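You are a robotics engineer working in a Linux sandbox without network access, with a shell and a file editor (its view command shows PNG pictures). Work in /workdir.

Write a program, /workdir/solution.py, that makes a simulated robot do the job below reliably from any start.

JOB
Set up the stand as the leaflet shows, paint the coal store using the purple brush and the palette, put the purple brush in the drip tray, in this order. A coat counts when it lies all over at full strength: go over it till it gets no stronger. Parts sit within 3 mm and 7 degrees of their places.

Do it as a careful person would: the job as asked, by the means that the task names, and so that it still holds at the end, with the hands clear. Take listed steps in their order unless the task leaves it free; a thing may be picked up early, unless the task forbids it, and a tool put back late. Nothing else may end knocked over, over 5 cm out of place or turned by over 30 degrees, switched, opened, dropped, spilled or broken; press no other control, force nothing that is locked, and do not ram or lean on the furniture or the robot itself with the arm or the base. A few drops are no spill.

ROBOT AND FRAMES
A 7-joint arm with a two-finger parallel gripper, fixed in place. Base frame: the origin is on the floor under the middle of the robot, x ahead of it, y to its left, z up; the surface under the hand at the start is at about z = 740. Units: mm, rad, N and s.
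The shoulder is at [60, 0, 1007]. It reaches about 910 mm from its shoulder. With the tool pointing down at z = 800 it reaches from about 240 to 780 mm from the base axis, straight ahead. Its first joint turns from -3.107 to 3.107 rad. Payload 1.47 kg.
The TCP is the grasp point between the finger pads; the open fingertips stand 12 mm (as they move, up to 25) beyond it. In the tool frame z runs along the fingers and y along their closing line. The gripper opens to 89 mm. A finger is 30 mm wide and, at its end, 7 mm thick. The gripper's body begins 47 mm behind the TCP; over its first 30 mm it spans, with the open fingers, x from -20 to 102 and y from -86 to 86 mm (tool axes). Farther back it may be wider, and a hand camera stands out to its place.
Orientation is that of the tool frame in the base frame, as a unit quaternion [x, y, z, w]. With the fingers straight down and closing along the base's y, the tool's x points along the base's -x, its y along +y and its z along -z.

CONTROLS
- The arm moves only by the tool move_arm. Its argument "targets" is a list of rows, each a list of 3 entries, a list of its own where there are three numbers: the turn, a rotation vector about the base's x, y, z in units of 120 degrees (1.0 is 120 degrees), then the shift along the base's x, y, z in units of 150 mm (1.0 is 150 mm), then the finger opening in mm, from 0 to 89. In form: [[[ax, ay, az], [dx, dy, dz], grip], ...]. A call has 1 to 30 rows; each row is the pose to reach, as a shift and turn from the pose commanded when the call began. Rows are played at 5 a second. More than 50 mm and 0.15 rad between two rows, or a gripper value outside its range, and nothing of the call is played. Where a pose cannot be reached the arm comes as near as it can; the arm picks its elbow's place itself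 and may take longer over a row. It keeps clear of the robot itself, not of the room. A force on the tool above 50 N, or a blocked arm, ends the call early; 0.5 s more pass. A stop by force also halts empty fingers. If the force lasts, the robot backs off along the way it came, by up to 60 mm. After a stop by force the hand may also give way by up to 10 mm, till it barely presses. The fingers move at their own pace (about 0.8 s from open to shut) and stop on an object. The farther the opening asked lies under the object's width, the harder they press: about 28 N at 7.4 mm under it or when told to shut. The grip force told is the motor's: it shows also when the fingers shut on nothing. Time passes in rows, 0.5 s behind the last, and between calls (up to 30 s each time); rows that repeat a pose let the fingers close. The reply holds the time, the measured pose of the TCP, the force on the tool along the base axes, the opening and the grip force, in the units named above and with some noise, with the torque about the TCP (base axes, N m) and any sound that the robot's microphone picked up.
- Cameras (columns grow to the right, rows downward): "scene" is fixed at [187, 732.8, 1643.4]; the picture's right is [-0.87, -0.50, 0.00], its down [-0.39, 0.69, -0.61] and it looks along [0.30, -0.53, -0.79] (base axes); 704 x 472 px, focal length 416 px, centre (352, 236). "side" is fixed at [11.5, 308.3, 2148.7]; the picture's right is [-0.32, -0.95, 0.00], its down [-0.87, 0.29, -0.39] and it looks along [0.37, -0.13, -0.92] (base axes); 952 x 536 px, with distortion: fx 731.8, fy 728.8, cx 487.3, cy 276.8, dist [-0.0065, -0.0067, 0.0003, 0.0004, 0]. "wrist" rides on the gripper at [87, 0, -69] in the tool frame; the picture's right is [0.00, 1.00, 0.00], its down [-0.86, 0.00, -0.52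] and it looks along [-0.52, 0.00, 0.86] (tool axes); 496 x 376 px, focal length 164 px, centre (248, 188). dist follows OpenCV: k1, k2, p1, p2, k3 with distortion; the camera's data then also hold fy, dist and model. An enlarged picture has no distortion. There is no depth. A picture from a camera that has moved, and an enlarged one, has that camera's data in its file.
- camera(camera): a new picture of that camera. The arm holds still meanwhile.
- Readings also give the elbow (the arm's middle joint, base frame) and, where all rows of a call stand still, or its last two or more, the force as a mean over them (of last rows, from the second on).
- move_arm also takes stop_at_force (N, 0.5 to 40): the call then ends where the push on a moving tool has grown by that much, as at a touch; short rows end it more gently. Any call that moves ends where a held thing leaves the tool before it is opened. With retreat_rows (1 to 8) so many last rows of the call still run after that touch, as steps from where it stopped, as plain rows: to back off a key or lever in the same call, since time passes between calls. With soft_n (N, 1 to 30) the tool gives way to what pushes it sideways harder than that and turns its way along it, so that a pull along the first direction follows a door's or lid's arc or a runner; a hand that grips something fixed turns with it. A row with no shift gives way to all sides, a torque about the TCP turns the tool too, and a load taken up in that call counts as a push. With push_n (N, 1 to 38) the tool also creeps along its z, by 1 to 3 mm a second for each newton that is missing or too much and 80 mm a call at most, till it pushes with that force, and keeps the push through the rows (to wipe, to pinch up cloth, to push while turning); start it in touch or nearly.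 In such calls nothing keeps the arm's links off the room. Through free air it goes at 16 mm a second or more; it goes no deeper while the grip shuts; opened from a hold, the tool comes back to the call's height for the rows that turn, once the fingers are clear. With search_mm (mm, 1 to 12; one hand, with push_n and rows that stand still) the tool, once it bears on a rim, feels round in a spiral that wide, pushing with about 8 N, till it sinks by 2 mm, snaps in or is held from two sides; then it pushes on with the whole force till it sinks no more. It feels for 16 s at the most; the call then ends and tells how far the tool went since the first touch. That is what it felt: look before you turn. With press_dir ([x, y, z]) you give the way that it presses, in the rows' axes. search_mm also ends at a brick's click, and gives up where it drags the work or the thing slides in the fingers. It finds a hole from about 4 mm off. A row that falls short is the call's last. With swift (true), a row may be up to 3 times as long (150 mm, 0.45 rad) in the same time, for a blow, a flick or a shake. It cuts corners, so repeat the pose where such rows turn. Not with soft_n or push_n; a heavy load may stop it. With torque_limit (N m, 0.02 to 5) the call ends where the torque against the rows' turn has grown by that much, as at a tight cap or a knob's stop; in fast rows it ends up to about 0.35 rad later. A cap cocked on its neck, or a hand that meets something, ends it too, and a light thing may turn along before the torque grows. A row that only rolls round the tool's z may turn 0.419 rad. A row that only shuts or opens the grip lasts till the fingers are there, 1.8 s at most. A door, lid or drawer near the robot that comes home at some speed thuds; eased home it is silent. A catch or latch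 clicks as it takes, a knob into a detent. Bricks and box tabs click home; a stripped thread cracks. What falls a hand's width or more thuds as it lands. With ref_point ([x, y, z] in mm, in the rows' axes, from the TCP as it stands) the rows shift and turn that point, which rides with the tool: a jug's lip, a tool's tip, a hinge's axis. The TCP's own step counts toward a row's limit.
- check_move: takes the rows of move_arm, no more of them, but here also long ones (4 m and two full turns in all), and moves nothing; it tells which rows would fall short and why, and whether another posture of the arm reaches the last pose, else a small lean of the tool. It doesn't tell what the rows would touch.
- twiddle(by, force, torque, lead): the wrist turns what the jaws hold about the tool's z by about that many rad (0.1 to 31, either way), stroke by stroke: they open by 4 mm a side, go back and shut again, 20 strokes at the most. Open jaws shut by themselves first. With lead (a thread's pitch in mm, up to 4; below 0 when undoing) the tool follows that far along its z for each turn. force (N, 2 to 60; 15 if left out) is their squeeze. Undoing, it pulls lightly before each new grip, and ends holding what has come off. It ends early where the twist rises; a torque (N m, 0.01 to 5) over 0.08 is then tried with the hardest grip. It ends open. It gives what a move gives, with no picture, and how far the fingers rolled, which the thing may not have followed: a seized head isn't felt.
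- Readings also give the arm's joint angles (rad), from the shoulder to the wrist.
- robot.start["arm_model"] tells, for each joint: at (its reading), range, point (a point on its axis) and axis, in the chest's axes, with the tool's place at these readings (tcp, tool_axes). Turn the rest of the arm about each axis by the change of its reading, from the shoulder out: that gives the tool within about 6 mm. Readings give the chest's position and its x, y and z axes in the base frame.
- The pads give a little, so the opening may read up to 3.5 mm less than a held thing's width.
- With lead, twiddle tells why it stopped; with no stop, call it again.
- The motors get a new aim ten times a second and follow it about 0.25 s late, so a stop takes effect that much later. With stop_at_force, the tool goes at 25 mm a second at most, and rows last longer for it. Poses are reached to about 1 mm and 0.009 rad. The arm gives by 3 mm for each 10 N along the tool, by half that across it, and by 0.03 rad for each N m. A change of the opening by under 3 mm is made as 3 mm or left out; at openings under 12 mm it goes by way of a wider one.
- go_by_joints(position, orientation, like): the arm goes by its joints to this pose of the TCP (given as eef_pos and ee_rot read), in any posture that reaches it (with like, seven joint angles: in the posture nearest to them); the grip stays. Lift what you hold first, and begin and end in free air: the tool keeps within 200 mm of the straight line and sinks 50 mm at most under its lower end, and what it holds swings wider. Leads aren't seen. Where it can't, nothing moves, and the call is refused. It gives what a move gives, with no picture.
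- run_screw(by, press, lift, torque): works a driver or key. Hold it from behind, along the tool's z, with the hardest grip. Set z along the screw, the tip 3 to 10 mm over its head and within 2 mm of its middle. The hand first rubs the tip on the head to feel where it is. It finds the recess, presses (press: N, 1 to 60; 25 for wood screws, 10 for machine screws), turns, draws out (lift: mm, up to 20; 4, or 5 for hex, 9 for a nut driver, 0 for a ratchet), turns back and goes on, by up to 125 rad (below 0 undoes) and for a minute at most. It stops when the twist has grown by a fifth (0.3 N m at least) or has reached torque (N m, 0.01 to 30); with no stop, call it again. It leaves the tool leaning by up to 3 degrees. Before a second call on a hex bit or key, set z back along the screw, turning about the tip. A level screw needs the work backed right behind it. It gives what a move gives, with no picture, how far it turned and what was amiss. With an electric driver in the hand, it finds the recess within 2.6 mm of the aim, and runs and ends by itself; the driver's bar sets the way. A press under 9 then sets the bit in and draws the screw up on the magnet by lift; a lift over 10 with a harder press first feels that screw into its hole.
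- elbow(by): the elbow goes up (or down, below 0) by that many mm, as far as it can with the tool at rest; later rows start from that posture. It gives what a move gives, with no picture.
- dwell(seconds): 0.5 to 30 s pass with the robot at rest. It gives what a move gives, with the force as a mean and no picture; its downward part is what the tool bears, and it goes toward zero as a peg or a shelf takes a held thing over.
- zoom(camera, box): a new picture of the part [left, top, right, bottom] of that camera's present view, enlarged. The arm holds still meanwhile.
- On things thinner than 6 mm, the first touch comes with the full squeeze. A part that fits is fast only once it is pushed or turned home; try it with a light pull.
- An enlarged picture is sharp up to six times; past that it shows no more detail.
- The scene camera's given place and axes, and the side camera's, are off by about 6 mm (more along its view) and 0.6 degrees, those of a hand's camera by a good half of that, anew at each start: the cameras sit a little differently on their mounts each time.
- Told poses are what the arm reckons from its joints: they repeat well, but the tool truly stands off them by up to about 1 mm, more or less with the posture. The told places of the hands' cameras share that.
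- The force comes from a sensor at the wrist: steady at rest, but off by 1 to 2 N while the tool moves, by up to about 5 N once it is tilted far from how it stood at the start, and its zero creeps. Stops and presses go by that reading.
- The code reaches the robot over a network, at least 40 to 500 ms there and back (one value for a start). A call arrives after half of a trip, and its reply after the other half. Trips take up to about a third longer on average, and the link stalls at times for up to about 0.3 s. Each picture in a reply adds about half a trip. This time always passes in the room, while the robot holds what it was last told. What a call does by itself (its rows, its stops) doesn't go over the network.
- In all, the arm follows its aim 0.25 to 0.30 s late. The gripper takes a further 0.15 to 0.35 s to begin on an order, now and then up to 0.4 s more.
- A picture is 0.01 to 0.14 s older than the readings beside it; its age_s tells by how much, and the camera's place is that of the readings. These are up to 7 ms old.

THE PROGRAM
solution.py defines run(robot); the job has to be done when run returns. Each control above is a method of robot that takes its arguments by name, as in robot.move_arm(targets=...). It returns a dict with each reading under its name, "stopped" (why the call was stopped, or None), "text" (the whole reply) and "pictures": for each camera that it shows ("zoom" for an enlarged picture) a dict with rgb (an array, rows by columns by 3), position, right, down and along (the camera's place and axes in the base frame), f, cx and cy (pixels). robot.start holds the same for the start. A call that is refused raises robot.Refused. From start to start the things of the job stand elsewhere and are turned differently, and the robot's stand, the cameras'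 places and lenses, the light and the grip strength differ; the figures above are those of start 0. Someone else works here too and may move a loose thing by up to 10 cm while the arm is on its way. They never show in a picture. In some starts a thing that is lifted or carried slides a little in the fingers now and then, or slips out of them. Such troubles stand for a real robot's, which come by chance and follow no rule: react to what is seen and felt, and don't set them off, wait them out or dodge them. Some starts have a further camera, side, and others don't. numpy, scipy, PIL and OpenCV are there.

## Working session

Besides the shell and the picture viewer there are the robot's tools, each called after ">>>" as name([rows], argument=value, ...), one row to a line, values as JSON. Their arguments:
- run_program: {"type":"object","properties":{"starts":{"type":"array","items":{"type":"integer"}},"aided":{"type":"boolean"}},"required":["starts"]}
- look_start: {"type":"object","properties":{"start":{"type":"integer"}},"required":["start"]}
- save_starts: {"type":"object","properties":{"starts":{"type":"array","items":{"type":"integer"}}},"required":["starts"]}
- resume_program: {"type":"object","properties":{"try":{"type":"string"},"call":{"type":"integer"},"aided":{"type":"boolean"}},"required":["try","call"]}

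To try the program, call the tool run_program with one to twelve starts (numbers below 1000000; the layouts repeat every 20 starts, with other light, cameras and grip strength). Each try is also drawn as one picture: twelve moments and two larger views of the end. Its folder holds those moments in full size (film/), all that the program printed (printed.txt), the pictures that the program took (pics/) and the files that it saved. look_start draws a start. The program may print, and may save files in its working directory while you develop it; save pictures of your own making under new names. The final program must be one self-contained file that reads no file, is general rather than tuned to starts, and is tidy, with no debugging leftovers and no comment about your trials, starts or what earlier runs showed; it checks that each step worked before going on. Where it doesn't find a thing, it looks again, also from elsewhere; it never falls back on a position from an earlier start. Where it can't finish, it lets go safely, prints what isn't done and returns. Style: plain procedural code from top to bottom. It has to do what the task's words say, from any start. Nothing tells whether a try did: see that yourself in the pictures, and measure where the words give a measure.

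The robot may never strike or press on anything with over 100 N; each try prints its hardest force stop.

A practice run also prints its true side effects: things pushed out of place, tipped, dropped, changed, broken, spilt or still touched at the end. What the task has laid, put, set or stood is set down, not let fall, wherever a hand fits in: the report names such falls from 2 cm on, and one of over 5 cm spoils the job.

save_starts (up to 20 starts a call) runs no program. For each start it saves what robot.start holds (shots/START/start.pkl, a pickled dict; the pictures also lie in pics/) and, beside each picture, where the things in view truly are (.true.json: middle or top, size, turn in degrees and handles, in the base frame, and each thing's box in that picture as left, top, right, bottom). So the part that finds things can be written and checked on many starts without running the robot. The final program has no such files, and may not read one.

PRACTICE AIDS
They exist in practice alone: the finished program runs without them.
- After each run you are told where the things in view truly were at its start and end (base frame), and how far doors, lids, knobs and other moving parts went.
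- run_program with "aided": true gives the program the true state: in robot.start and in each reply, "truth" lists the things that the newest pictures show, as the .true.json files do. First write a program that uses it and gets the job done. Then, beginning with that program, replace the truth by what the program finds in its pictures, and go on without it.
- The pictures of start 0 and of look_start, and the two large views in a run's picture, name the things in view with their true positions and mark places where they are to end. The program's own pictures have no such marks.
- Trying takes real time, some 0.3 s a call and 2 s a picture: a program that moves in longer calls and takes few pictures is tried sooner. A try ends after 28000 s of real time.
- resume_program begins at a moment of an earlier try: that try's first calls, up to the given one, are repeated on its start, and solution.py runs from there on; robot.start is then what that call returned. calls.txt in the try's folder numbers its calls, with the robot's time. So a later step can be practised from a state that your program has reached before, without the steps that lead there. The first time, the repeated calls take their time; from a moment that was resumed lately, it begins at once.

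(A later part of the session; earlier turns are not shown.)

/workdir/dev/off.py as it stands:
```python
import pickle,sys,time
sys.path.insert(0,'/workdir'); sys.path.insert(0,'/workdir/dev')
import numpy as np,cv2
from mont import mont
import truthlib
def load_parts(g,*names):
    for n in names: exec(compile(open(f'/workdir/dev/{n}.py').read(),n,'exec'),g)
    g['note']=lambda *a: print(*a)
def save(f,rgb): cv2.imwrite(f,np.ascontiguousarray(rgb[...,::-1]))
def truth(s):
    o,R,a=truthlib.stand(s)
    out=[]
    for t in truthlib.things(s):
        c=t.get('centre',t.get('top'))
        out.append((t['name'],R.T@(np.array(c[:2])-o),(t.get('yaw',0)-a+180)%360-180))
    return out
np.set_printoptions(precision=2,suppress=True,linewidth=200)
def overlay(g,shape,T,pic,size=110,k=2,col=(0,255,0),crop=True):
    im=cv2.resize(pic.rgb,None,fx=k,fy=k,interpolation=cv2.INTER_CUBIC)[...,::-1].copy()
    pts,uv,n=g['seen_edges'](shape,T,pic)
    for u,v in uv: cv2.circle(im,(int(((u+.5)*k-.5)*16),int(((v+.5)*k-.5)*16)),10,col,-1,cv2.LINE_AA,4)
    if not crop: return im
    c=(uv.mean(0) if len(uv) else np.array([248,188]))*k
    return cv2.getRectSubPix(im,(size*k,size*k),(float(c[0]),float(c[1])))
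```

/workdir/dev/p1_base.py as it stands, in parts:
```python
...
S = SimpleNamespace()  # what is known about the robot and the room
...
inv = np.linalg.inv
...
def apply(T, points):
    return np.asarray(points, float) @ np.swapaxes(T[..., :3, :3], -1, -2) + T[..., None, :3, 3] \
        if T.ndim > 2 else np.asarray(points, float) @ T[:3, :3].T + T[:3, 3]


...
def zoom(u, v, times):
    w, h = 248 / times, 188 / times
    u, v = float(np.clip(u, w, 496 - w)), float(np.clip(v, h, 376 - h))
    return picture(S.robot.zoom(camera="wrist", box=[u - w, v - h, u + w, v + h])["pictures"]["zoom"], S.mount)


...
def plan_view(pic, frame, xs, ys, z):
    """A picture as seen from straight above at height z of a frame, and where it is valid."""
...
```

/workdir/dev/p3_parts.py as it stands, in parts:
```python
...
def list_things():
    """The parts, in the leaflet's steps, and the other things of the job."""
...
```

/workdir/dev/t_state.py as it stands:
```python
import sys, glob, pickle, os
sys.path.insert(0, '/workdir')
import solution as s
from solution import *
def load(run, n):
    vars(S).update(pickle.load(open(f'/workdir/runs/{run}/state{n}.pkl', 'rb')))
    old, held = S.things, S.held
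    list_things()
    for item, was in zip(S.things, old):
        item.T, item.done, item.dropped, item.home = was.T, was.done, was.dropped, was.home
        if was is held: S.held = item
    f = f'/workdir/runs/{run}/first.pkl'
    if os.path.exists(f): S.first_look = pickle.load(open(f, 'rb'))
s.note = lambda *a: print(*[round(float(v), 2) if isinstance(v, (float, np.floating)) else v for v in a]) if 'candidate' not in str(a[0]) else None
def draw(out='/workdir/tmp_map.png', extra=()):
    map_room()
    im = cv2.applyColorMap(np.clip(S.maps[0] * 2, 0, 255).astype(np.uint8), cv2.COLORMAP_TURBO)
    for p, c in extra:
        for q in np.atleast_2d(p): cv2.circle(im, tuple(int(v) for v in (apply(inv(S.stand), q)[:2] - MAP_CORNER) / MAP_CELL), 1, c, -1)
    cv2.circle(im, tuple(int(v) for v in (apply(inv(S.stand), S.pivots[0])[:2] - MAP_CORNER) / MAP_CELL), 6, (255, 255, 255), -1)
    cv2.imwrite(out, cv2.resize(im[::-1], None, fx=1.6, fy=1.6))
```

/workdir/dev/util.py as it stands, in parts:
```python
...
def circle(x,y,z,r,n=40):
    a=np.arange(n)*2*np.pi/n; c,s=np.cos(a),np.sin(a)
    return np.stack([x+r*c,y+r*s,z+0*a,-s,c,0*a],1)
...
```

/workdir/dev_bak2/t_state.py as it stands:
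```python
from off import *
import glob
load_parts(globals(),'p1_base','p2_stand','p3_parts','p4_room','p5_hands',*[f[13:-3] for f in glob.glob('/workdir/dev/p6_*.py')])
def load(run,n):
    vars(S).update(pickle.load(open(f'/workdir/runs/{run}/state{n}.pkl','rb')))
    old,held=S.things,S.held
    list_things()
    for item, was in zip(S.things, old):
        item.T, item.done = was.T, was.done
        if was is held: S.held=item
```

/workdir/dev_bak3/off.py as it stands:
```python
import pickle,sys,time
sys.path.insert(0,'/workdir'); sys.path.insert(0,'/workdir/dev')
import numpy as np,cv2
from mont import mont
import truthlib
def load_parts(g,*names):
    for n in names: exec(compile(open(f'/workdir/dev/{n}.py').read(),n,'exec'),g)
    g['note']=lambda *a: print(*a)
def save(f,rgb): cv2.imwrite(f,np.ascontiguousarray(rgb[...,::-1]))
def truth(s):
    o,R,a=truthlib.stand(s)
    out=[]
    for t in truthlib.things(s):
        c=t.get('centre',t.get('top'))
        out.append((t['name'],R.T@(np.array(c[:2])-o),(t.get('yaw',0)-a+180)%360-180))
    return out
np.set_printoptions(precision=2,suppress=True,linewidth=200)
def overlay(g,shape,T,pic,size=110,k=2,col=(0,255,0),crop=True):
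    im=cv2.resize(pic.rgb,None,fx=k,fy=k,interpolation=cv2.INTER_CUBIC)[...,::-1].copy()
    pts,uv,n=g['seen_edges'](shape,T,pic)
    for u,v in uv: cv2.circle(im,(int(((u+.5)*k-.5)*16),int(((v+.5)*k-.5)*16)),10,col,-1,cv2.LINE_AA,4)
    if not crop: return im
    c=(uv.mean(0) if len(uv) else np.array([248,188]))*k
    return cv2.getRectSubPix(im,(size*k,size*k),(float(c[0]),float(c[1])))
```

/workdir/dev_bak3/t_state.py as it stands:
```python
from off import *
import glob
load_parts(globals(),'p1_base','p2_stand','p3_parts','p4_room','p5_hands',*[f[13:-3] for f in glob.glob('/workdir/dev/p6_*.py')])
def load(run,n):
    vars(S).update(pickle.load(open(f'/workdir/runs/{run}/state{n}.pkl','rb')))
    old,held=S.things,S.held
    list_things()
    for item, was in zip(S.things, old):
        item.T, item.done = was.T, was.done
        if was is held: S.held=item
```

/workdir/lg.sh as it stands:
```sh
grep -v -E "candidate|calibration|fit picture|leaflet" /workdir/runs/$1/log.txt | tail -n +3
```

>>> run_program(starts=[20,21,22,23,24,25,26,27,28,29], aided=true)

```text
start 20: the program ran to its end; ended at 970 s after 552 calls; force stops 0; side effects: none; picture: runs/041_start20/film.png
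truly, at the start (base frame, mm): stubby brown paint pot middle [581.0, 538.0, 775.0], turned 29.0 degrees; stubby red paint pot middle [674.0, 560.0, 775.0], turned 60.0 degrees; stubby cream paint pot middle [500.0, 540.0, 775.0], turned 64.0 degrees; stubby grey paint pot middle [415.0, 519.0, 775.0], turned -157.0 degrees; thimble cup middle [434.0, 32.0, 753.0], turned -80.0 degrees; thimble cup middle [375.0, 25.0, 753.0], turned 15.0 degrees; brush washing beaker middle [389.0, 586.0, 764.0], turned -92.0 degrees; dabbing sponge middle [617.0, 459.0, 755.0], turned -121.0 degrees; wooden painting handle middle [374.0, -47.0, 768.0], turned -36.0 degrees; model cradle middle [597.0, 45.0, 747.0], turned 151.0 degrees; coal store middle [668.0, -45.0, 774.0], turned 0.0 degrees; palette middle [480.0, -59.0, 749.0], turned -62.0 degrees; red round brush middle [432.0, 372.0, 756.0], turned 1.0 degrees; red round brush middle [474.0, 372.0, 756.0], turned 1.0 degrees; purple brush middle [474.0, 166.0, 756.0], turned 1.0 degrees; drip tray top [407.0, 164.0, 744.0], turned -90.0 degrees
truly, at the end (base frame, mm): stubby brown paint pot middle [642.0, 355.0, 783.0], turned 29.0 degrees; stubby red paint pot middle [642.0, 295.0, 783.0], turned 89.0 degrees; stubby cream paint pot middle [642.0, 234.0, 783.0], turned 80.0 degrees; stubby grey paint pot middle [642.0, 175.0, 783.0], turned -172.0 degrees; thimble cup middle [582.0, 391.0, 767.0], turned -80.0 degrees; thimble cup middle [536.0, 391.0, 767.0], turned -30.0 degrees; brush washing beaker middle [560.0, 327.0, 776.0], turned -107.0 degrees; dabbing sponge middle [642.0, 399.0, 769.0], turned -90.0 degrees; wooden painting handle middle [548.0, 265.0, 773.0], turned 0.0 degrees; model cradle middle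 [548.0, 265.0, 800.0], turned 89.0 degrees; coal store middle [549.0, 265.0, 837.0], turned -91.0 degrees; palette middle [560.0, 203.0, 765.0], turned -90.0 degrees; red round brush middle [600.0, 135.0, 819.0], turned 133.0 degrees; red round brush middle [544.0, 135.0, 819.0], turned -17.0 degrees; purple brush middle [407.0, 163.0, 749.0], turned 178.0 degrees; drip tray top [406.0, 164.0, 744.0], turned -90.0 degrees

start 21: the program ran to its end; ended at 1198 s after 555 calls; force stops 0; side effects: none; picture: runs/041_start21/film.png
truly, at the start (base frame, mm): stubby brown paint pot middle [650.0, 268.0, 775.0], turned -124.0 degrees; stubby red paint pot middle [284.0, 281.0, 775.0], turned 112.0 degrees; stubby cream paint pot middle [319.0, 144.0, 775.0], turned -90.0 degrees; stubby grey paint pot middle [384.0, 419.0, 775.0], turned -91.0 degrees; thimble cup middle [647.0, -29.0, 753.0], turned -117.0 degrees; thimble cup middle [761.0, 19.0, 753.0], turned -8.0 degrees; brush washing beaker middle [365.0, 330.0, 764.0], turned 171.0 degrees; dabbing sponge middle [243.0, 229.0, 755.0], turned -38.0 degrees; wooden painting handle middle [645.0, 51.0, 768.0], turned 129.0 degrees; model cradle middle [838.0, 165.0, 747.0], turned 163.0 degrees; coal store middle [700.0, -71.0, 774.0], turned -141.0 degrees; palette middle [728.0, 88.0, 749.0], turned 170.0 degrees; red round brush middle [361.0, 180.0, 756.0], turned 46.0 degrees; red round brush middle [390.0, 209.0, 756.0], turned 46.0 degrees; purple brush middle [536.0, 64.0, 756.0], turned 46.0 degrees; drip tray top [506.0, 8.0, 744.0], turned -43.0 degrees
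truly, at the end (base frame, mm): stubby brown paint pot middle [522.0, 317.0, 783.0], turned -79.0 degrees; stubby red paint pot middle [564.0, 274.0, 783.0], turned 67.0 degrees; stubby cream paint pot middle [606.0, 232.0, 783.0], turned -90.0 degrees; stubby grey paint pot middle [649.0, 189.0, 783.0], turned -121.0 degrees; thimble cup middle [453.0, 299.0, 767.0], turned -41.0 degrees; thimble cup middle [421.0, 266.0, 767.0], turned 67.0 degrees; brush washing beaker middle [482.0, 238.0, 776.0], turned -160.0 degrees; dabbing sponge middle [490.0, 347.0, 769.0], turned -45.0 degrees; wooden painting handle middle [518.0, 186.0, 773.0], turned 132.0 degrees; model cradle middle [518.0, 186.0, 800.0], turned 132.0 degrees; coal store middle [519.0, 186.0, 837.0], turned -48.0 degrees; palette middle [571.0, 151.0, 765.0], turned 135.0 degrees; red round brush middle [647.0, 131.0, 819.0], turned 73.0 degrees; red round brush middle [608.0, 91.0, 819.0], turned 104.0 degrees; purple brush middle [506.0, 8.0, 749.0], turned 45.0 degrees; drip tray top [506.0, 8.0, 744.0], turned -43.0 degrees

start 22: the program ran to its end; ended at 939 s after 516 calls; force stops 0; side effects: none; picture: runs/041_start22/film.png
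truly, at the start (base frame, mm): stubby brown paint pot middle [81.0, 481.0, 775.0], turned 65.0 degrees; stubby red paint pot middle [46.0, 420.0, 775.0], turned -116.0 degrees; stubby cream paint pot middle [207.0, 517.0, 775.0], turned 138.0 degrees; stubby grey paint pot middle [356.0, 568.0, 775.0], turned 35.0 degrees; thimble cup middle [463.0, 82.0, 753.0], turned -43.0 degrees; thimble cup middle [488.0, -12.0, 753.0], turned -146.0 degrees; brush washing beaker middle [159.0, 442.0, 764.0], turned 148.0 degrees; dabbing sponge middle [306.0, 647.0, 755.0], turned 4.0 degrees; wooden painting handle middle [507.0, 162.0, 768.0], turned -33.0 degrees; model cradle middle [630.0, 193.0, 747.0], turned 38.0 degrees; coal store middle [752.0, 287.0, 774.0], turned -127.0 degrees; palette middle [539.0, 93.0, 749.0], turned -63.0 degrees; red round brush middle [219.0, 321.0, 756.0], turned 46.0 degrees; red round brush middle [249.0, 351.0, 756.0], turned 46.0 degrees; purple brush middle [395.0, 205.0, 756.0], turned 46.0 degrees; drip tray top [340.0, 173.0, 744.0], turned -40.0 degrees
truly, at the end (base frame, mm): stubby brown paint pot middle [380.0, 457.0, 783.0], turned 49.0 degrees; stubby red paint pot middle [422.0, 416.0, 783.0], turned -101.0 degrees; stubby cream paint pot middle [464.0, 373.0, 783.0], turned 169.0 degrees; stubby grey paint pot middle [507.0, 330.0, 783.0], turned 65.0 degrees; thimble cup middle [312.0, 441.0, 767.0], turned -13.0 degrees; thimble cup middle [279.0, 408.0, 767.0], turned -116.0 degrees; brush washing beaker middle [341.0, 380.0, 776.0], turned 118.0 degrees; dabbing sponge middle [349.0, 488.0, 769.0], turned -45.0 degrees; wooden painting handle middle [377.0, 328.0, 774.0], turned -46.0 degrees; model cradle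 middle [378.0, 329.0, 800.0], turned -46.0 degrees; coal store middle [379.0, 330.0, 837.0], turned -46.0 degrees; palette middle [429.0, 293.0, 765.0], turned -45.0 degrees; red round brush middle [506.0, 272.0, 819.0], turned 176.0 degrees; red round brush middle [466.0, 233.0, 819.0], turned 117.0 degrees; purple brush middle [337.0, 169.0, 749.0], turned 51.0 degrees; drip tray top [342.0, 175.0, 744.0], turned -39.0 degrees

start 23: the program ran to its end; ended at 1011 s after 567 calls; force stops 0; side effects: none; picture: runs/041_start23/film.png
truly, at the start (base frame, mm): stubby brown paint pot middle [168.0, 593.0, 775.0], turned -88.0 degrees; stubby red paint pot middle [277.0, 342.0, 775.0], turned 70.0 degrees; stubby cream paint pot middle [233.0, 538.0, 775.0], turned 135.0 degrees; stubby grey paint pot middle [150.0, 490.0, 775.0], turned 137.0 degrees; thimble cup middle [531.0, 148.0, 753.0], turned -62.0 degrees; thimble cup middle [650.0, 326.0, 753.0], turned 27.0 degrees; brush washing beaker middle [334.0, 624.0, 764.0], turned -27.0 degrees; dabbing sponge middle [379.0, 702.0, 755.0], turned 177.0 degrees; wooden painting handle middle [643.0, 171.0, 768.0], turned 139.0 degrees; model cradle middle [586.0, 257.0, 747.0], turned -152.0 degrees; coal store middle [710.0, 247.0, 774.0], turned -25.0 degrees; palette middle [573.0, 100.0, 749.0], turned -69.0 degrees; red round brush middle [290.0, 392.0, 756.0], turned 46.0 degrees; red round brush middle [320.0, 422.0, 756.0], turned 46.0 degrees; purple brush middle [465.0, 276.0, 756.0], turned 46.0 degrees; drip tray top [413.0, 239.0, 744.0], turned -45.0 degrees
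truly, at the end (base frame, mm): stubby brown paint pot middle [450.0, 529.0, 783.0], turned -103.0 degrees; stubby red paint pot middle [492.0, 486.0, 783.0], turned 131.0 degrees; stubby cream paint pot middle [535.0, 443.0, 783.0], turned 165.0 degrees; stubby grey paint pot middle [577.0, 401.0, 783.0], turned 167.0 degrees; thimble cup middle [383.0, 511.0, 767.0], turned -122.0 degrees; thimble cup middle [350.0, 479.0, 767.0], turned 102.0 degrees; brush washing beaker middle [412.0, 451.0, 776.0], turned -27.0 degrees; dabbing sponge middle [420.0, 559.0, 769.0], turned -45.0 degrees; wooden painting handle middle [448.0, 398.0, 773.0], turned -136.0 degrees; model cradle middle [448.0, 399.0, 800.0], turned 134.0 degrees; coal store middle [448.0, 399.0, 837.0], turned -46.0 degrees; palette middle [500.0, 363.0, 765.0], turned -45.0 degrees; red round brush middle [576.0, 343.0, 819.0], turned 121.0 degrees; red round brush middle [537.0, 303.0, 819.0], turned 116.0 degrees; purple brush middle [417.0, 238.0, 749.0], turned 47.0 degrees; drip tray top [416.0, 242.0, 744.0], turned -45.0 degrees

start 24: the program ran to its end; ended at 1047 s after 584 calls; force stops 0; side effects: none; picture: runs/041_start24/film.png
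truly, at the start (base frame, mm): stubby brown paint pot middle [471.0, 637.0, 775.0], turned -86.0 degrees; stubby red paint pot middle [193.0, 477.0, 775.0], turned 67.0 degrees; stubby cream paint pot middle [350.0, 581.0, 775.0], turned -139.0 degrees; stubby grey paint pot middle [223.0, 414.0, 775.0], turned 114.0 degrees; thimble cup middle [574.0, 134.0, 753.0], turned 20.0 degrees; thimble cup middle [559.0, 17.0, 753.0], turned 162.0 degrees; brush washing beaker middle [317.0, 500.0, 764.0], turned -38.0 degrees; dabbing sponge middle [130.0, 511.0, 755.0], turned -46.0 degrees; wooden painting handle middle [742.0, 213.0, 768.0], turned 22.0 degrees; model cradle middle [696.0, 132.0, 747.0], turned 139.0 degrees; coal store middle [650.0, 236.0, 774.0], turned -76.0 degrees; palette middle [621.0, 53.0, 749.0], turned -45.0 degrees; red round brush middle [290.0, 321.0, 756.0], turned 46.0 degrees; red round brush middle [320.0, 351.0, 756.0], turned 46.0 degrees; purple brush middle [465.0, 205.0, 756.0], turned 46.0 degrees; drip tray top [464.0, 119.0, 744.0], turned -52.0 degrees
truly, at the end (base frame, mm): stubby brown paint pot middle [450.0, 457.0, 783.0], turned -161.0 degrees; stubby red paint pot middle [492.0, 415.0, 783.0], turned 82.0 degrees; stubby cream paint pot middle [535.0, 373.0, 783.0], turned -109.0 degrees; stubby grey paint pot middle [577.0, 331.0, 783.0], turned 114.0 degrees; thimble cup middle [350.0, 408.0, 767.0], turned 50.0 degrees; thimble cup middle [383.0, 440.0, 767.0], turned -168.0 degrees; brush washing beaker middle [412.0, 380.0, 776.0], turned -68.0 degrees; dabbing sponge middle [420.0, 488.0, 769.0], turned -45.0 degrees; wooden painting handle middle [448.0, 328.0, 773.0], turned -47.0 degrees; model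 cradle middle [448.0, 328.0, 800.0], turned 133.0 degrees; coal store middle [448.0, 328.0, 837.0], turned -47.0 degrees; palette middle [500.0, 293.0, 765.0], turned -45.0 degrees; red round brush middle [577.0, 272.0, 819.0], turned 164.0 degrees; red round brush middle [537.0, 232.0, 819.0], turned 116.0 degrees; purple brush middle [462.0, 119.0, 749.0], turned -145.0 degrees; drip tray top [463.0, 118.0, 744.0], turned -53.0 degrees

start 25: the program ran to its end; ended at 1172 s after 636 calls; force stops 0; side effects: none; picture: runs/041_start25/film.png
truly, at the start (base frame, mm): stubby brown paint pot middle [359.0, 264.0, 775.0], turned -32.0 degrees; stubby red paint pot middle [605.0, 473.0, 775.0], turned 86.0 degrees; stubby cream paint pot middle [418.0, 550.0, 775.0], turned -34.0 degrees; stubby grey paint pot middle [319.0, 379.0, 775.0], turned -21.0 degrees; thimble cup middle [665.0, 107.0, 753.0], turned -17.0 degrees; thimble cup middle [887.0, 69.0, 753.0], turned 114.0 degrees; brush washing beaker middle [334.0, 473.0, 764.0], turned -27.0 degrees; dabbing sponge middle [401.0, 432.0, 755.0], turned 157.0 degrees; wooden painting handle middle [635.0, 407.0, 768.0], turned 13.0 degrees; model cradle middle [723.0, 168.0, 747.0], turned -121.0 degrees; coal store middle [633.0, -8.0, 774.0], turned -134.0 degrees; palette middle [748.0, 41.0, 749.0], turned -156.0 degrees; red round brush middle [396.0, 286.0, 756.0], turned 46.0 degrees; red round brush middle [426.0, 315.0, 756.0], turned 46.0 degrees; purple brush middle [571.0, 170.0, 756.0], turned 46.0 degrees; drip tray top [542.0, 111.0, 744.0], turned -49.0 degrees
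truly, at the end (base frame, mm): stubby brown paint pot middle [557.0, 422.0, 783.0], turned -2.0 degrees; stubby red paint pot middle [599.0, 379.0, 783.0], turned 86.0 degrees; stubby cream paint pot middle [641.0, 337.0, 783.0], turned -4.0 degrees; stubby grey paint pot middle [683.0, 294.0, 783.0], turned -6.0 degrees; thimble cup middle [489.0, 405.0, 767.0], turned 14.0 degrees; thimble cup middle [456.0, 373.0, 767.0], turned 9.0 degrees; brush washing beaker middle [519.0, 345.0, 776.0], turned -57.0 degrees; dabbing sponge middle [525.0, 453.0, 769.0], turned 135.0 degrees; wooden painting handle middle [554.0, 292.0, 773.0], turned -46.0 degrees; model cradle middle [554.0, 292.0, 800.0], turned -47.0 degrees; coal store middle [554.0, 293.0, 837.0], turned -47.0 degrees; palette middle [606.0, 257.0, 765.0], turned -45.0 degrees; red round brush middle [682.0, 237.0, 819.0], turned 86.0 degrees; red round brush middle [643.0, 197.0, 819.0], turned 104.0 degrees; purple brush middle [541.0, 110.0, 749.0], turned -142.0 degrees; drip tray top [541.0, 110.0, 744.0], turned -50.0 degrees

start 26: the program ran to its end; ended at 1347 s after 754 calls; force stops 0; side effects: ps drip tray is still touched; picture: runs/041_start26/film.png
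truly, at the start (base frame, mm): stubby brown paint pot middle [195.0, 406.0, 775.0], turned -95.0 degrees; stubby red paint pot middle [596.0, 333.0, 775.0], turned 61.0 degrees; stubby cream paint pot middle [117.0, 407.0, 775.0], turned -135.0 degrees; stubby grey paint pot middle [451.0, 536.0, 775.0], turned 16.0 degrees; thimble cup middle [280.0, 198.0, 753.0], turned 80.0 degrees; thimble cup middle [606.0, 131.0, 753.0], turned 73.0 degrees; brush washing beaker middle [271.0, 454.0, 764.0], turned 136.0 degrees; dabbing sponge middle [397.0, 504.0, 755.0], turned -171.0 degrees; wooden painting handle middle [520.0, 7.0, 768.0], turned -70.0 degrees; model cradle middle [712.0, 112.0, 747.0], turned 46.0 degrees; coal store middle [675.0, 224.0, 774.0], turned -28.0 degrees; palette middle [584.0, -30.0, 749.0], turned 81.0 degrees; red round brush middle [290.0, 250.0, 756.0], turned 46.0 degrees; red round brush middle [320.0, 280.0, 756.0], turned 46.0 degrees; purple brush middle [465.0, 134.0, 756.0], turned 46.0 degrees; drip tray top [414.0, 102.0, 744.0], turned -45.0 degrees
truly, at the end (base frame, mm): stubby brown paint pot middle [450.0, 386.0, 783.0], turned -96.0 degrees; stubby red paint pot middle [493.0, 344.0, 783.0], turned 136.0 degrees; stubby cream paint pot middle [535.0, 302.0, 783.0], turned -119.0 degrees; stubby grey paint pot middle [577.0, 260.0, 783.0], turned 16.0 degrees; thimble cup middle [350.0, 337.0, 767.0], turned 95.0 degrees; thimble cup middle [383.0, 370.0, 767.0], turned -100.0 degrees; brush washing beaker middle [412.0, 309.0, 776.0], turned 121.0 degrees; dabbing sponge middle [419.0, 418.0, 769.0], turned 135.0 degrees; wooden painting handle middle [448.0, 257.0, 773.0], turned -137.0 degrees; model cradle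 middle [448.0, 257.0, 800.0], turned -47.0 degrees; coal store middle [449.0, 257.0, 837.0], turned -47.0 degrees; palette middle [500.0, 222.0, 765.0], turned 135.0 degrees; red round brush middle [537.0, 162.0, 819.0], turned 91.0 degrees; red round brush middle [577.0, 202.0, 819.0], turned 102.0 degrees; purple brush middle [414.0, 101.0, 998.0], turned 44.0 degrees; drip tray top [415.0, 101.0, 993.0], turned -45.0 degrees

start 27: the program ran to its end; ended at 779 s after 339 calls; force stops 0; side effects: none; picture: runs/041_start27/film.png
truly, at the start (base frame, mm): stubby brown paint pot middle [117.0, 367.0, 775.0], turned 33.0 degrees; stubby red paint pot middle [181.0, 390.0, 775.0], turned 132.0 degrees; stubby cream paint pot middle [263.0, 531.0, 775.0], turned 179.0 degrees; stubby grey paint pot middle [320.0, 489.0, 775.0], turned 29.0 degrees; thimble cup middle [532.0, 78.0, 753.0], turned -102.0 degrees; thimble cup middle [487.0, 21.0, 753.0], turned -27.0 degrees; brush washing beaker middle [106.0, 487.0, 764.0], turned 39.0 degrees; dabbing sponge middle [56.0, 454.0, 755.0], turned 172.0 degrees; wooden painting handle middle [552.0, 142.0, 768.0], turned 98.0 degrees; model cradle middle [676.0, 134.0, 747.0], turned 12.0 degrees; coal store middle [740.0, 309.0, 774.0], turned -41.0 degrees; palette middle [622.0, 53.0, 749.0], turned -63.0 degrees; red round brush middle [255.0, 286.0, 756.0], turned 46.0 degrees; red round brush middle [284.0, 315.0, 756.0], turned 46.0 degrees; purple brush middle [430.0, 170.0, 756.0], turned 46.0 degrees; drip tray top [385.0, 112.0, 744.0], turned -47.0 degrees
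truly, at the end (base frame, mm): stubby brown paint pot middle [415.0, 422.0, 783.0], turned 33.0 degrees; stubby red paint pot middle [457.0, 380.0, 783.0], turned 132.0 degrees; stubby cream paint pot middle [500.0, 337.0, 783.0], turned 177.0 degrees; stubby grey paint pot middle [542.0, 295.0, 783.0], turned 29.0 degrees; thimble cup middle [347.0, 405.0, 767.0], turned -101.0 degrees; thimble cup middle [304.0, 325.0, 754.0], turned -44.0 degrees; brush washing beaker middle [377.0, 345.0, 776.0], turned 9.0 degrees; dabbing sponge middle [383.0, 453.0, 769.0], turned 135.0 degrees; wooden painting handle middle [413.0, 292.0, 773.0], turned 136.0 degrees; model cradle middle [676.0, 134.0, 747.0], turned 12.0 degrees; coal store middle [740.0, 309.0, 774.0], turned -41.0 degrees; palette middle [464.0, 256.0, 765.0], turned -45.0 degrees; red round brush middle [255.0, 286.0, 756.0], turned 46.0 degrees; red round brush middle [284.0, 315.0, 756.0], turned 46.0 degrees; purple brush middle [430.0, 170.0, 756.0], turned 46.0 degrees; drip tray top [385.0, 112.0, 744.0], turned -47.0 degrees
Stopped, as there is no way to hold the thimble cup. Not done: put the thimble cup in place, put the cradle in place, put the coal store in place, put the red brush in place, put the red brush in place, paint the gable, lay the purple brush in the tray.

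start 28: the program ran to its end; ended at 1258 s after 582 calls; force stops 0; side effects: none; picture: runs/041_start28/film.png
truly, at the start (base frame, mm): stubby brown paint pot middle [551.0, 465.0, 775.0], turned 46.0 degrees; stubby red paint pot middle [454.0, 541.0, 775.0], turned 14.0 degrees; stubby cream paint pot middle [440.0, 476.0, 775.0], turned 61.0 degrees; stubby grey paint pot middle [316.0, 615.0, 775.0], turned 30.0 degrees; thimble cup middle [300.0, 47.0, 753.0], turned -97.0 degrees; thimble cup middle [351.0, -11.0, 753.0], turned -130.0 degrees; brush washing beaker middle [327.0, 513.0, 764.0], turned -162.0 degrees; dabbing sponge middle [512.0, 562.0, 755.0], turned 53.0 degrees; wooden painting handle middle [592.0, 211.0, 768.0], turned -21.0 degrees; model cradle middle [444.0, 40.0, 747.0], turned -100.0 degrees; coal store middle [599.0, 7.0, 774.0], turned 41.0 degrees; palette middle [499.0, -54.0, 749.0], turned 36.0 degrees; red round brush middle [332.0, 372.0, 756.0], turned 1.0 degrees; red round brush middle [374.0, 372.0, 756.0], turned 1.0 degrees; purple brush middle [374.0, 166.0, 756.0], turned 1.0 degrees; drip tray top [320.0, 179.0, 744.0], turned -90.0 degrees
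truly, at the end (base frame, mm): stubby brown paint pot middle [542.0, 356.0, 783.0], turned 15.0 degrees; stubby red paint pot middle [542.0, 296.0, 783.0], turned 29.0 degrees; stubby cream paint pot middle [542.0, 236.0, 783.0], turned 16.0 degrees; stubby grey paint pot middle [542.0, 176.0, 783.0], turned 15.0 degrees; thimble cup middle [436.0, 391.0, 767.0], turned -157.0 degrees; thimble cup middle [482.0, 391.0, 767.0], turned -129.0 degrees; brush washing beaker middle [460.0, 327.0, 776.0], turned -165.0 degrees; dabbing sponge middle [542.0, 400.0, 769.0], turned 90.0 degrees; wooden painting handle middle [448.0, 265.0, 773.0], turned -90.0 degrees; model cradle middle [448.0, 265.0, 800.0], turned -91.0 degrees; coal store middle [449.0, 266.0, 837.0], turned -91.0 degrees; palette middle [460.0, 203.0, 765.0], turned 90.0 degrees; red round brush middle [444.0, 135.0, 819.0], turned 166.0 degrees; red round brush middle [500.0, 135.0, 819.0], turned 133.0 degrees; purple brush middle [322.0, 181.0, 749.0], turned -6.0 degrees; drip tray top [322.0, 179.0, 744.0], turned -91.0 degrees

start 29: the program ran to its end; ended at 1045 s after 582 calls; force stops 0; side effects: none; picture: runs/041_start29/film.png
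truly, at the start (base frame, mm): stubby brown paint pot middle [421.0, 436.0, 775.0], turned 22.0 degrees; stubby red paint pot middle [319.0, 563.0, 775.0], turned -104.0 degrees; stubby cream paint pot middle [356.0, 481.0, 775.0], turned -3.0 degrees; stubby grey paint pot middle [539.0, 521.0, 775.0], turned 75.0 degrees; thimble cup middle [302.0, -15.0, 753.0], turned 139.0 degrees; thimble cup middle [397.0, 57.0, 753.0], turned 168.0 degrees; brush washing beaker middle [416.0, 559.0, 764.0], turned -162.0 degrees; dabbing sponge middle [634.0, 450.0, 755.0], turned 174.0 degrees; wooden painting handle middle [605.0, 268.0, 768.0], turned -129.0 degrees; model cradle middle [486.0, 7.0, 747.0], turned -20.0 degrees; coal store middle [702.0, -18.0, 774.0], turned -4.0 degrees; palette middle [400.0, -51.0, 749.0], turned 0.0 degrees; red round brush middle [332.0, 372.0, 756.0], turned 1.0 degrees; red round brush middle [374.0, 372.0, 756.0], turned 1.0 degrees; purple brush middle [374.0, 166.0, 756.0], turned 1.0 degrees; drip tray top [314.0, 175.0, 744.0], turned -96.0 degrees
truly, at the end (base frame, mm): stubby brown paint pot middle [542.0, 355.0, 783.0], turned -23.0 degrees; stubby red paint pot middle [541.0, 295.0, 783.0], turned -104.0 degrees; stubby cream paint pot middle [542.0, 235.0, 783.0], turned -33.0 degrees; stubby grey paint pot middle [542.0, 175.0, 783.0], turned 90.0 degrees; thimble cup middle [436.0, 391.0, 767.0], turned 153.0 degrees; thimble cup middle [482.0, 391.0, 767.0], turned -132.0 degrees; brush washing beaker middle [460.0, 327.0, 776.0], turned -162.0 degrees; dabbing sponge middle [542.0, 399.0, 769.0], turned 90.0 degrees; wooden painting handle middle [448.0, 265.0, 773.0], turned -92.0 degrees; model cradle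 middle [448.0, 265.0, 800.0], turned 88.0 degrees; coal store middle [449.0, 265.0, 837.0], turned -92.0 degrees; palette middle [460.0, 203.0, 765.0], turned 90.0 degrees; red round brush middle [500.0, 135.0, 819.0], turned 146.0 degrees; red round brush middle [444.0, 135.0, 819.0], turned -19.0 degrees; purple brush middle [312.0, 175.0, 749.0], turned 157.0 degrees; drip tray top [312.0, 175.0, 744.0], turned -97.0 degrees
```

```bash
cd /workdir && grep -E "TROUBLE|gone|GAVE" runs/041_*/log.txt | cut -c10-150; sh lg.sh 041_start26 | tail -22 | cut -c1-220
```

```text
start21/log.txt:[503.1] TROUBLE the handle is turned otherwise than it seemed
start24/log.txt:[432.1] TROUBLE the coal store is not where it was
start25/log.txt:[458.0] TROUBLE the handle is turned otherwise than it seemed
start26/log.txt:[283.9] TROUBLE the thimble cup is not where it was
start26/log.txt:[406.4] TROUBLE the thimble cup slipped out of the fingers
start26/log.txt:[841.6] TROUBLE the coal store slipped out of the fingers
start27/log.txt:[329.0] TROUBLE the thimble cup slipped out of the fingers
start27/log.txt:[519.6] TROUBLE there is no way to hold the thimble cup
start27/log.txt:[558.1] TROUBLE there is no way to hold the thimble cup
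start27/log.txt:[594.7] TROUBLE there is no way to hold the thimble cup
start27/log.txt:[638.0] TROUBLE there is no way to hold the thimble cup
start27/log.txt:[675.2] TROUBLE there is no way to hold the thimble cup
start27/log.txt:[711.7] TROUBLE there is no way to hold the thimble cup
start27/log.txt:[748.2] TROUBLE there is no way to hold the thimble cup
start27/log.txt:[748.2] GAVE UP there is no way to hold the thimble cup
start28/log.txt:[569.0] TROUBLE the cradle slipped out of the fingers
[1316.4] travel 22 rows, height 145.48 joints [ 0.25 -0.09  0.29  2.45 -0.04  1.03 -0.22] planned [ 0.55 -0.08  0.    2.44 -0.07  1.03 -0.2 ]
[1316.4] hold [0.86 0.74 0.75 0.76 0.41 0.74 0.76] 0
[1316.4]    moved [ 0.07  0.16 -0.05] [ 0.   -0.04 -0.08] 9.6
[1332.1] travel 19 rows, height 130.2 joints [ 0.17 -0.26  0.31  2.62  0.61  0.79  1.33] planned [ 0.5  -0.25 -0.01  2.63  0.5   0.76  1.42]
[1332.1] store 0.62 [ 0.59 -0.19  0.02] [ 0.04 -0.01  1.18]
[1333.4]       TRUTH coal store [  0.71 -44.53  96.35] yaw -2.09 tilt 0 foot [803.0, 871.0]
[1333.4] CHECKPOINT 744 0
[1333.4] easiest [2.63 2.98]
[1335.5] travel 6 rows, height 134.1 joints [ 0.05 -0.14  0.28  2.6   0.05  0.67  1.07] planned [ 0.32 -0.14 -0.    2.6   0.    0.67  1.1 ]
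[1335.5] hold [0.83 0.74 0.74 0.67 0.37 0.72 0.41] 0
[1335.5]    moved [ 1.27 -0.11  0.17] [ 0.   -0.08  0.06] 9.6
[1335.5] confirm drip tray 0.92 [-0.21 -1.15 -0.36] [ 0.    0.   -0.02]
[1335.5] easiest [2.66 2.98]
[1337.5] travel 3 rows, height 98.8 joints [ 0.04 -0.05  0.28  2.63  0.03  0.55  1.09] planned [ 0.32 -0.04  0.    2.63 -0.    0.55  1.11]
[1337.5] hold [0.85 0.76 0.77 0.7  0.41 0.75 0.68] 0
[1337.5]    moved [ 0.07 -0.05  0.  ] [ 0.   -0.05  0.02] 9.6
[1340.6]       AT purple brush [  86.05 -178.31    8.35] tilt 90 hand [  68.52 -177.29   29.05]
[1342.5]       AT purple brush [  86.05 -178.31   53.35] tilt 90 hand [  68.23 -177.71   73.95]
[1344.3] confirm purple brush 0.55 [-0.05 -2.86 -5.32] [-0.47  0.02  0.  ]
[1344.3] in tray [[-80.32  -2.86   8.95]
 [ 69.67  -1.62   8.88]]
[1344.3]       AT purple brush [  86.05 -179.72  257.35] tilt 90 hand [  68.23 -178.14  278.45]
```

View /workdir/runs/041_start26/film.png

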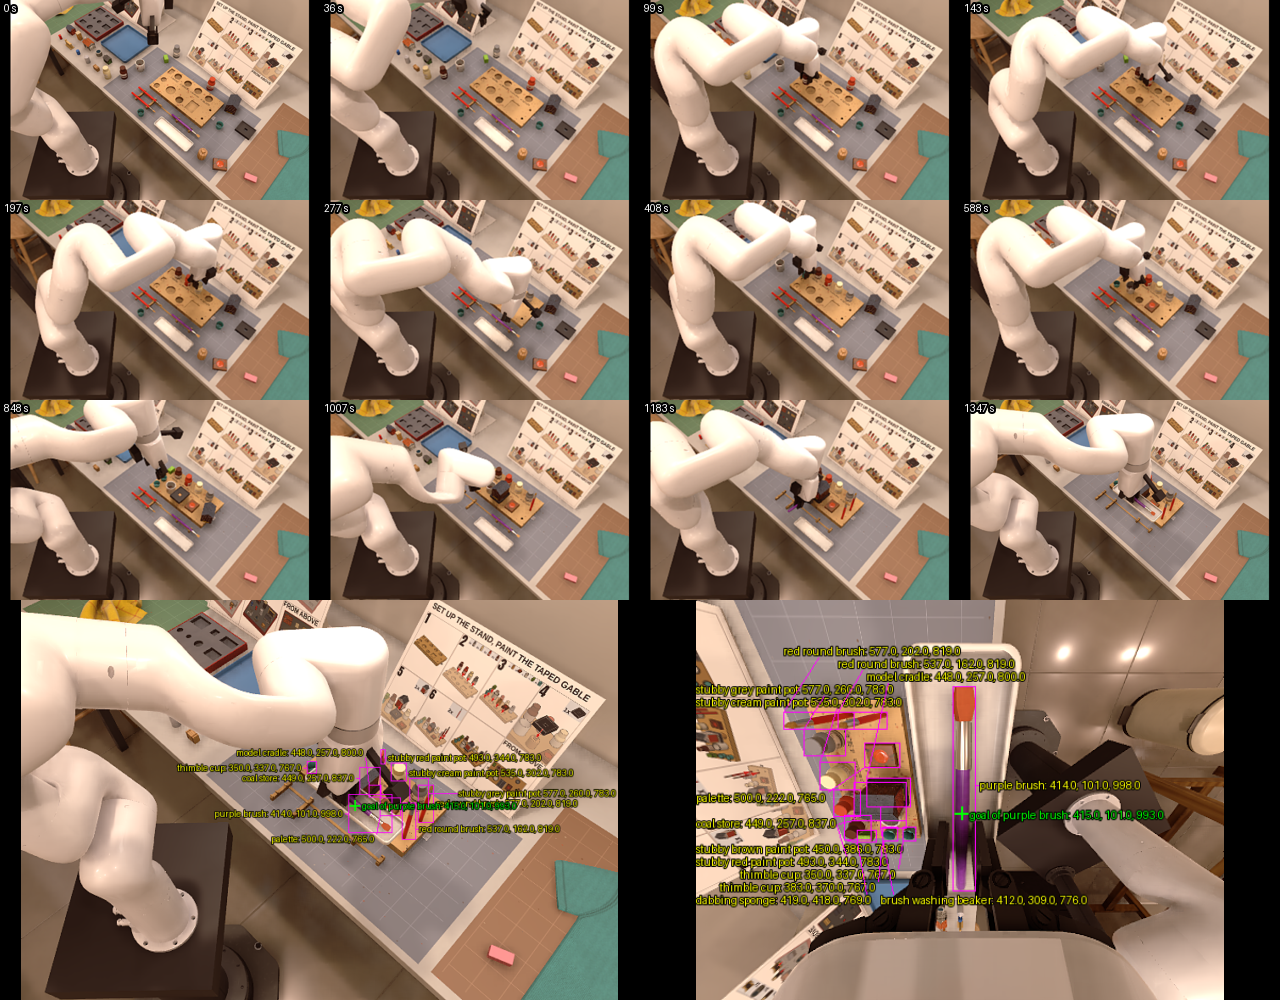

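```bash
cd /workdir && cat > dev/t_tray.py <<'EOF'
from t_state import *
S.reply={}; list_things()
fs=sorted(glob.glob('/workdir/runs/041_*/fit*_drip_tray.jpg'))
ims=[]
for f in fs[:8]:
    d=pickle.load(open(f.split('_drip')[0]+'.pkl','rb'))
    pic=d['pic']; T=d['T']; pic.blockers=[]
    im=plan_view(pic,T,np.arange(-100,100,0.25),np.arange(-32,32,0.25),12)[0][::-1].copy()
    for y in (-25,-20,-15,15,20,25):
        for x in range(0,800,40): cv2.circle(im,(x,int((32-y)*4)),1,(255,0,0),-1)
    ims.append(im); print(apply(inv(T),pic.frame[:3,3]).round(),[t for t in d['truth'] if 'tray' in t['name']])
cv2.imwrite('/workdir/tmp_m.png',np.vstack([np.hstack(ims[i:i+2]) for i in range(0,8,2)])[...,::-1])
EOF
cd dev && python3 t_tray.py; grep -h -A3 "confirm purple" ../runs/041_*/log.txt | grep -A1 "in tray" | tr -d '\n' | sed 's/--/\n/g'
```

```text
[-63.   0. 172.] [{'name': 'drip tray', 'top': [407.0, 164.0, 744.0], 'size': [172.0, 42.0], 'yaw': -90.0}]
[ 64.  -1. 166.] [{'name': 'drip tray', 'top': [506.0, 8.0, 744.0], 'size': [172.0, 42.0], 'yaw': -43.0}]
[-37.  25. 195.] [{'name': 'drip tray', 'top': [340.0, 173.0, 744.0], 'size': [172.0, 42.0], 'yaw': -40.0}]
[-45.  26. 192.] [{'name': 'drip tray', 'top': [413.0, 239.0, 744.0], 'size': [172.0, 42.0], 'yaw': -45.0}]
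[ 70.  -1. 170.] [{'name': 'drip tray', 'top': [464.0, 119.0, 744.0], 'size': [172.0, 42.0], 'yaw': -52.0}]
[ 52.  -0. 197.] [{'name': 'drip tray', 'top': [542.0, 111.0, 744.0], 'size': [172.0, 42.0], 'yaw': -49.0}]
[ 72.   3. 173.] [{'name': 'drip tray', 'top': [414.0, 102.0, 744.0], 'size': [172.0, 42.0], 'yaw': -45.0}]
[ 51.  -1. 178.] [{'name': 'drip tray', 'top': [320.0, 179.0, 744.0], 'size': [172.0, 42.0], 'yaw': -90.0}]
[967.9] in tray [[ 75.82   0.72   8.72] [-74.18   0.77   9.28]]
[1194.4] in tray [[-74.38  -0.05   8.67] [ 75.62   0.7    9.26]]
[936.8] in tray [[ 75.05  -2.22   8.79] [-74.88  -6.86   9.19]]
[1008.4] in tray [[ 75.76   1.19   8.72] [-74.24   1.66   9.25]]
[1044.6] in tray [[-74.13   1.63   8.58] [ 75.86   0.8    9.22]]
[1169.1] in tray [[-74.77   1.91   8.76] [ 75.22   0.61   9.25]]
[1344.3] in tray [[-80.32  -2.86   8.95] [ 69.67  -1.62   8.88]]
[1254.0] in tray [[-74.06   3.69   8.53] [ 75.92   1.69   9.29]]
[1042.5] in tray [[-74.61   2.58   8.67] [ 75.38   1.17   9.25]]
```

View /workdir/tmp_m.png

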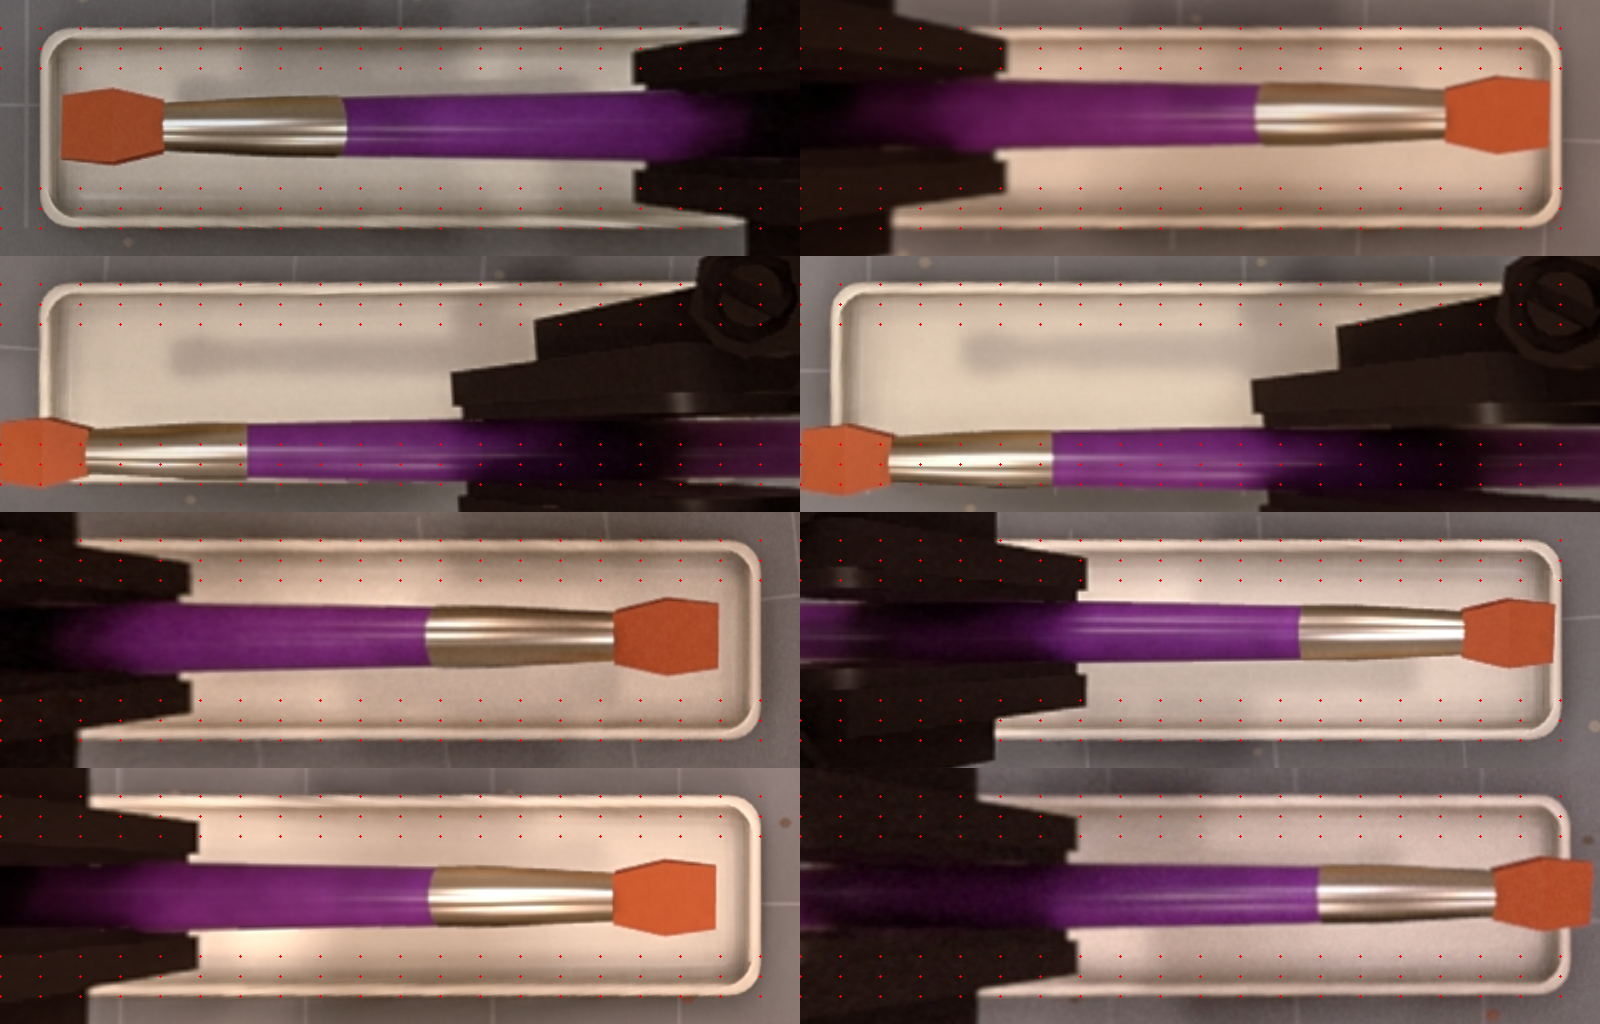

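```bash
cd /workdir && tail -8 runs/041_start26/calls.txt | cut -c1-400; ls runs/041_start26 | grep -v -E "^fit|^state|^w_"; ls runs/041_start26/pics | tail -8; ls runs/041_start26/film; sh lg.sh 041_start26 | grep -E "plan purple"; grep -h "plan purple" runs/041_*/log.txt | cut -c1-100
```

```text
747 1336.0 s zoom
748 1337.5 s move_arm
749 1337.6 s zoom
750 1340.6 s move_arm
751 1342.5 s move_arm
752 1344.3 s move_arm
753 1344.3 s zoom
754 1346.7 s move_arm
calls.txt
film
film.png
first.pkl
log.txt
pics
printed.txt
solution.py
802_zoom.json
802_zoom.png
803_zoom.json
803_zoom.png
805_zoom.json
805_zoom.png
809_zoom.json
809_zoom.png
00_0s.png
01_36s.png
02_99s.png
03_143s.png
04_197s.png
05_277s.png
06_408s.png
07_588s.png
08_848s.png
09_1007s.png
10_1183s.png
11_1347s.png
[1059.6] plan purple brush 6.55 tilt 90.0 at [-15.45   0.    57.92] width 9.5 23.5 place [  -0.78 -218.38  114.58] -90.0
[679.3] plan purple brush 6.69 tilt 90.0 at [-15.47   0.    58.02] width 9.5 23.5 place [   0.78 -21
[847.0] plan purple brush 6.17 tilt 90.0 at [-15.45   0.    58.01] width 9.5 23.5 place [   0.23 -21
[652.8] plan purple brush 6.3 tilt 115.0 at [-20.03  -4.26  58.03] width 9.5 23.5 place [  -2.42 -21
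[721.7] plan purple brush 5.48 tilt 115.0 at [-20.    -4.25  57.99] width 9.5 23.5 place [  -0.48 -2
[743.7] plan purple brush 6.28 tilt 90.0 at [-15.44  -0.    58.  ] width 9.5 23.5 place [   0.21 -21
[762.2] plan purple brush 4.11 tilt 105.0 at [-18.63   0.    58.03] width 9.5 23.5 place [   2.02 -2
[1059.6] plan purple brush 6.55 tilt 90.0 at [-15.45   0.    57.92] width 9.5 23.5 place [  -0.78 -2
[897.9] plan purple brush 7.32 tilt 105.0 at [-18.59   0.    57.99] width 9.5 23.5 place [   0.57 -2
[635.4] plan purple brush 4.79 tilt 105.0 at [-18.57   0.    57.97] width 9.5 23.5 place [   0.14 -2
```

```bash
cd /workdir && cat > solution.py <<'EOF'
def run(robot):
    print("start", robot.start["width"], robot.start["eef_pos"], robot.start["wrist_force"])
    z = [[0, 0, 0], [0, 0, 0]]
    r = robot.move_arm(targets=[z + [17.6]] * 3)
    print(r["clock"], r["width"], r["grasp_force"], r["wrist_force"], r["text"][:300])
    for _ in range(2):
        r = robot.dwell(seconds=0.5)
        print(r["clock"], r["width"], r["grasp_force"])
    robot.zoom(camera="wrist", box=[188, 200, 308, 376])
    r = robot.move_arm(targets=[[[0, 0, 0], [0, 0, k * 0.06], 17.6] for k in (1, 2, 3, 4, 4)])
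    print(r["clock"], r["width"], r["grasp_force"], r["wrist_force"], r["text"][:300])
    robot.zoom(camera="wrist", box=[188, 200, 308, 376])
EOF
```

```text
(no output)
```

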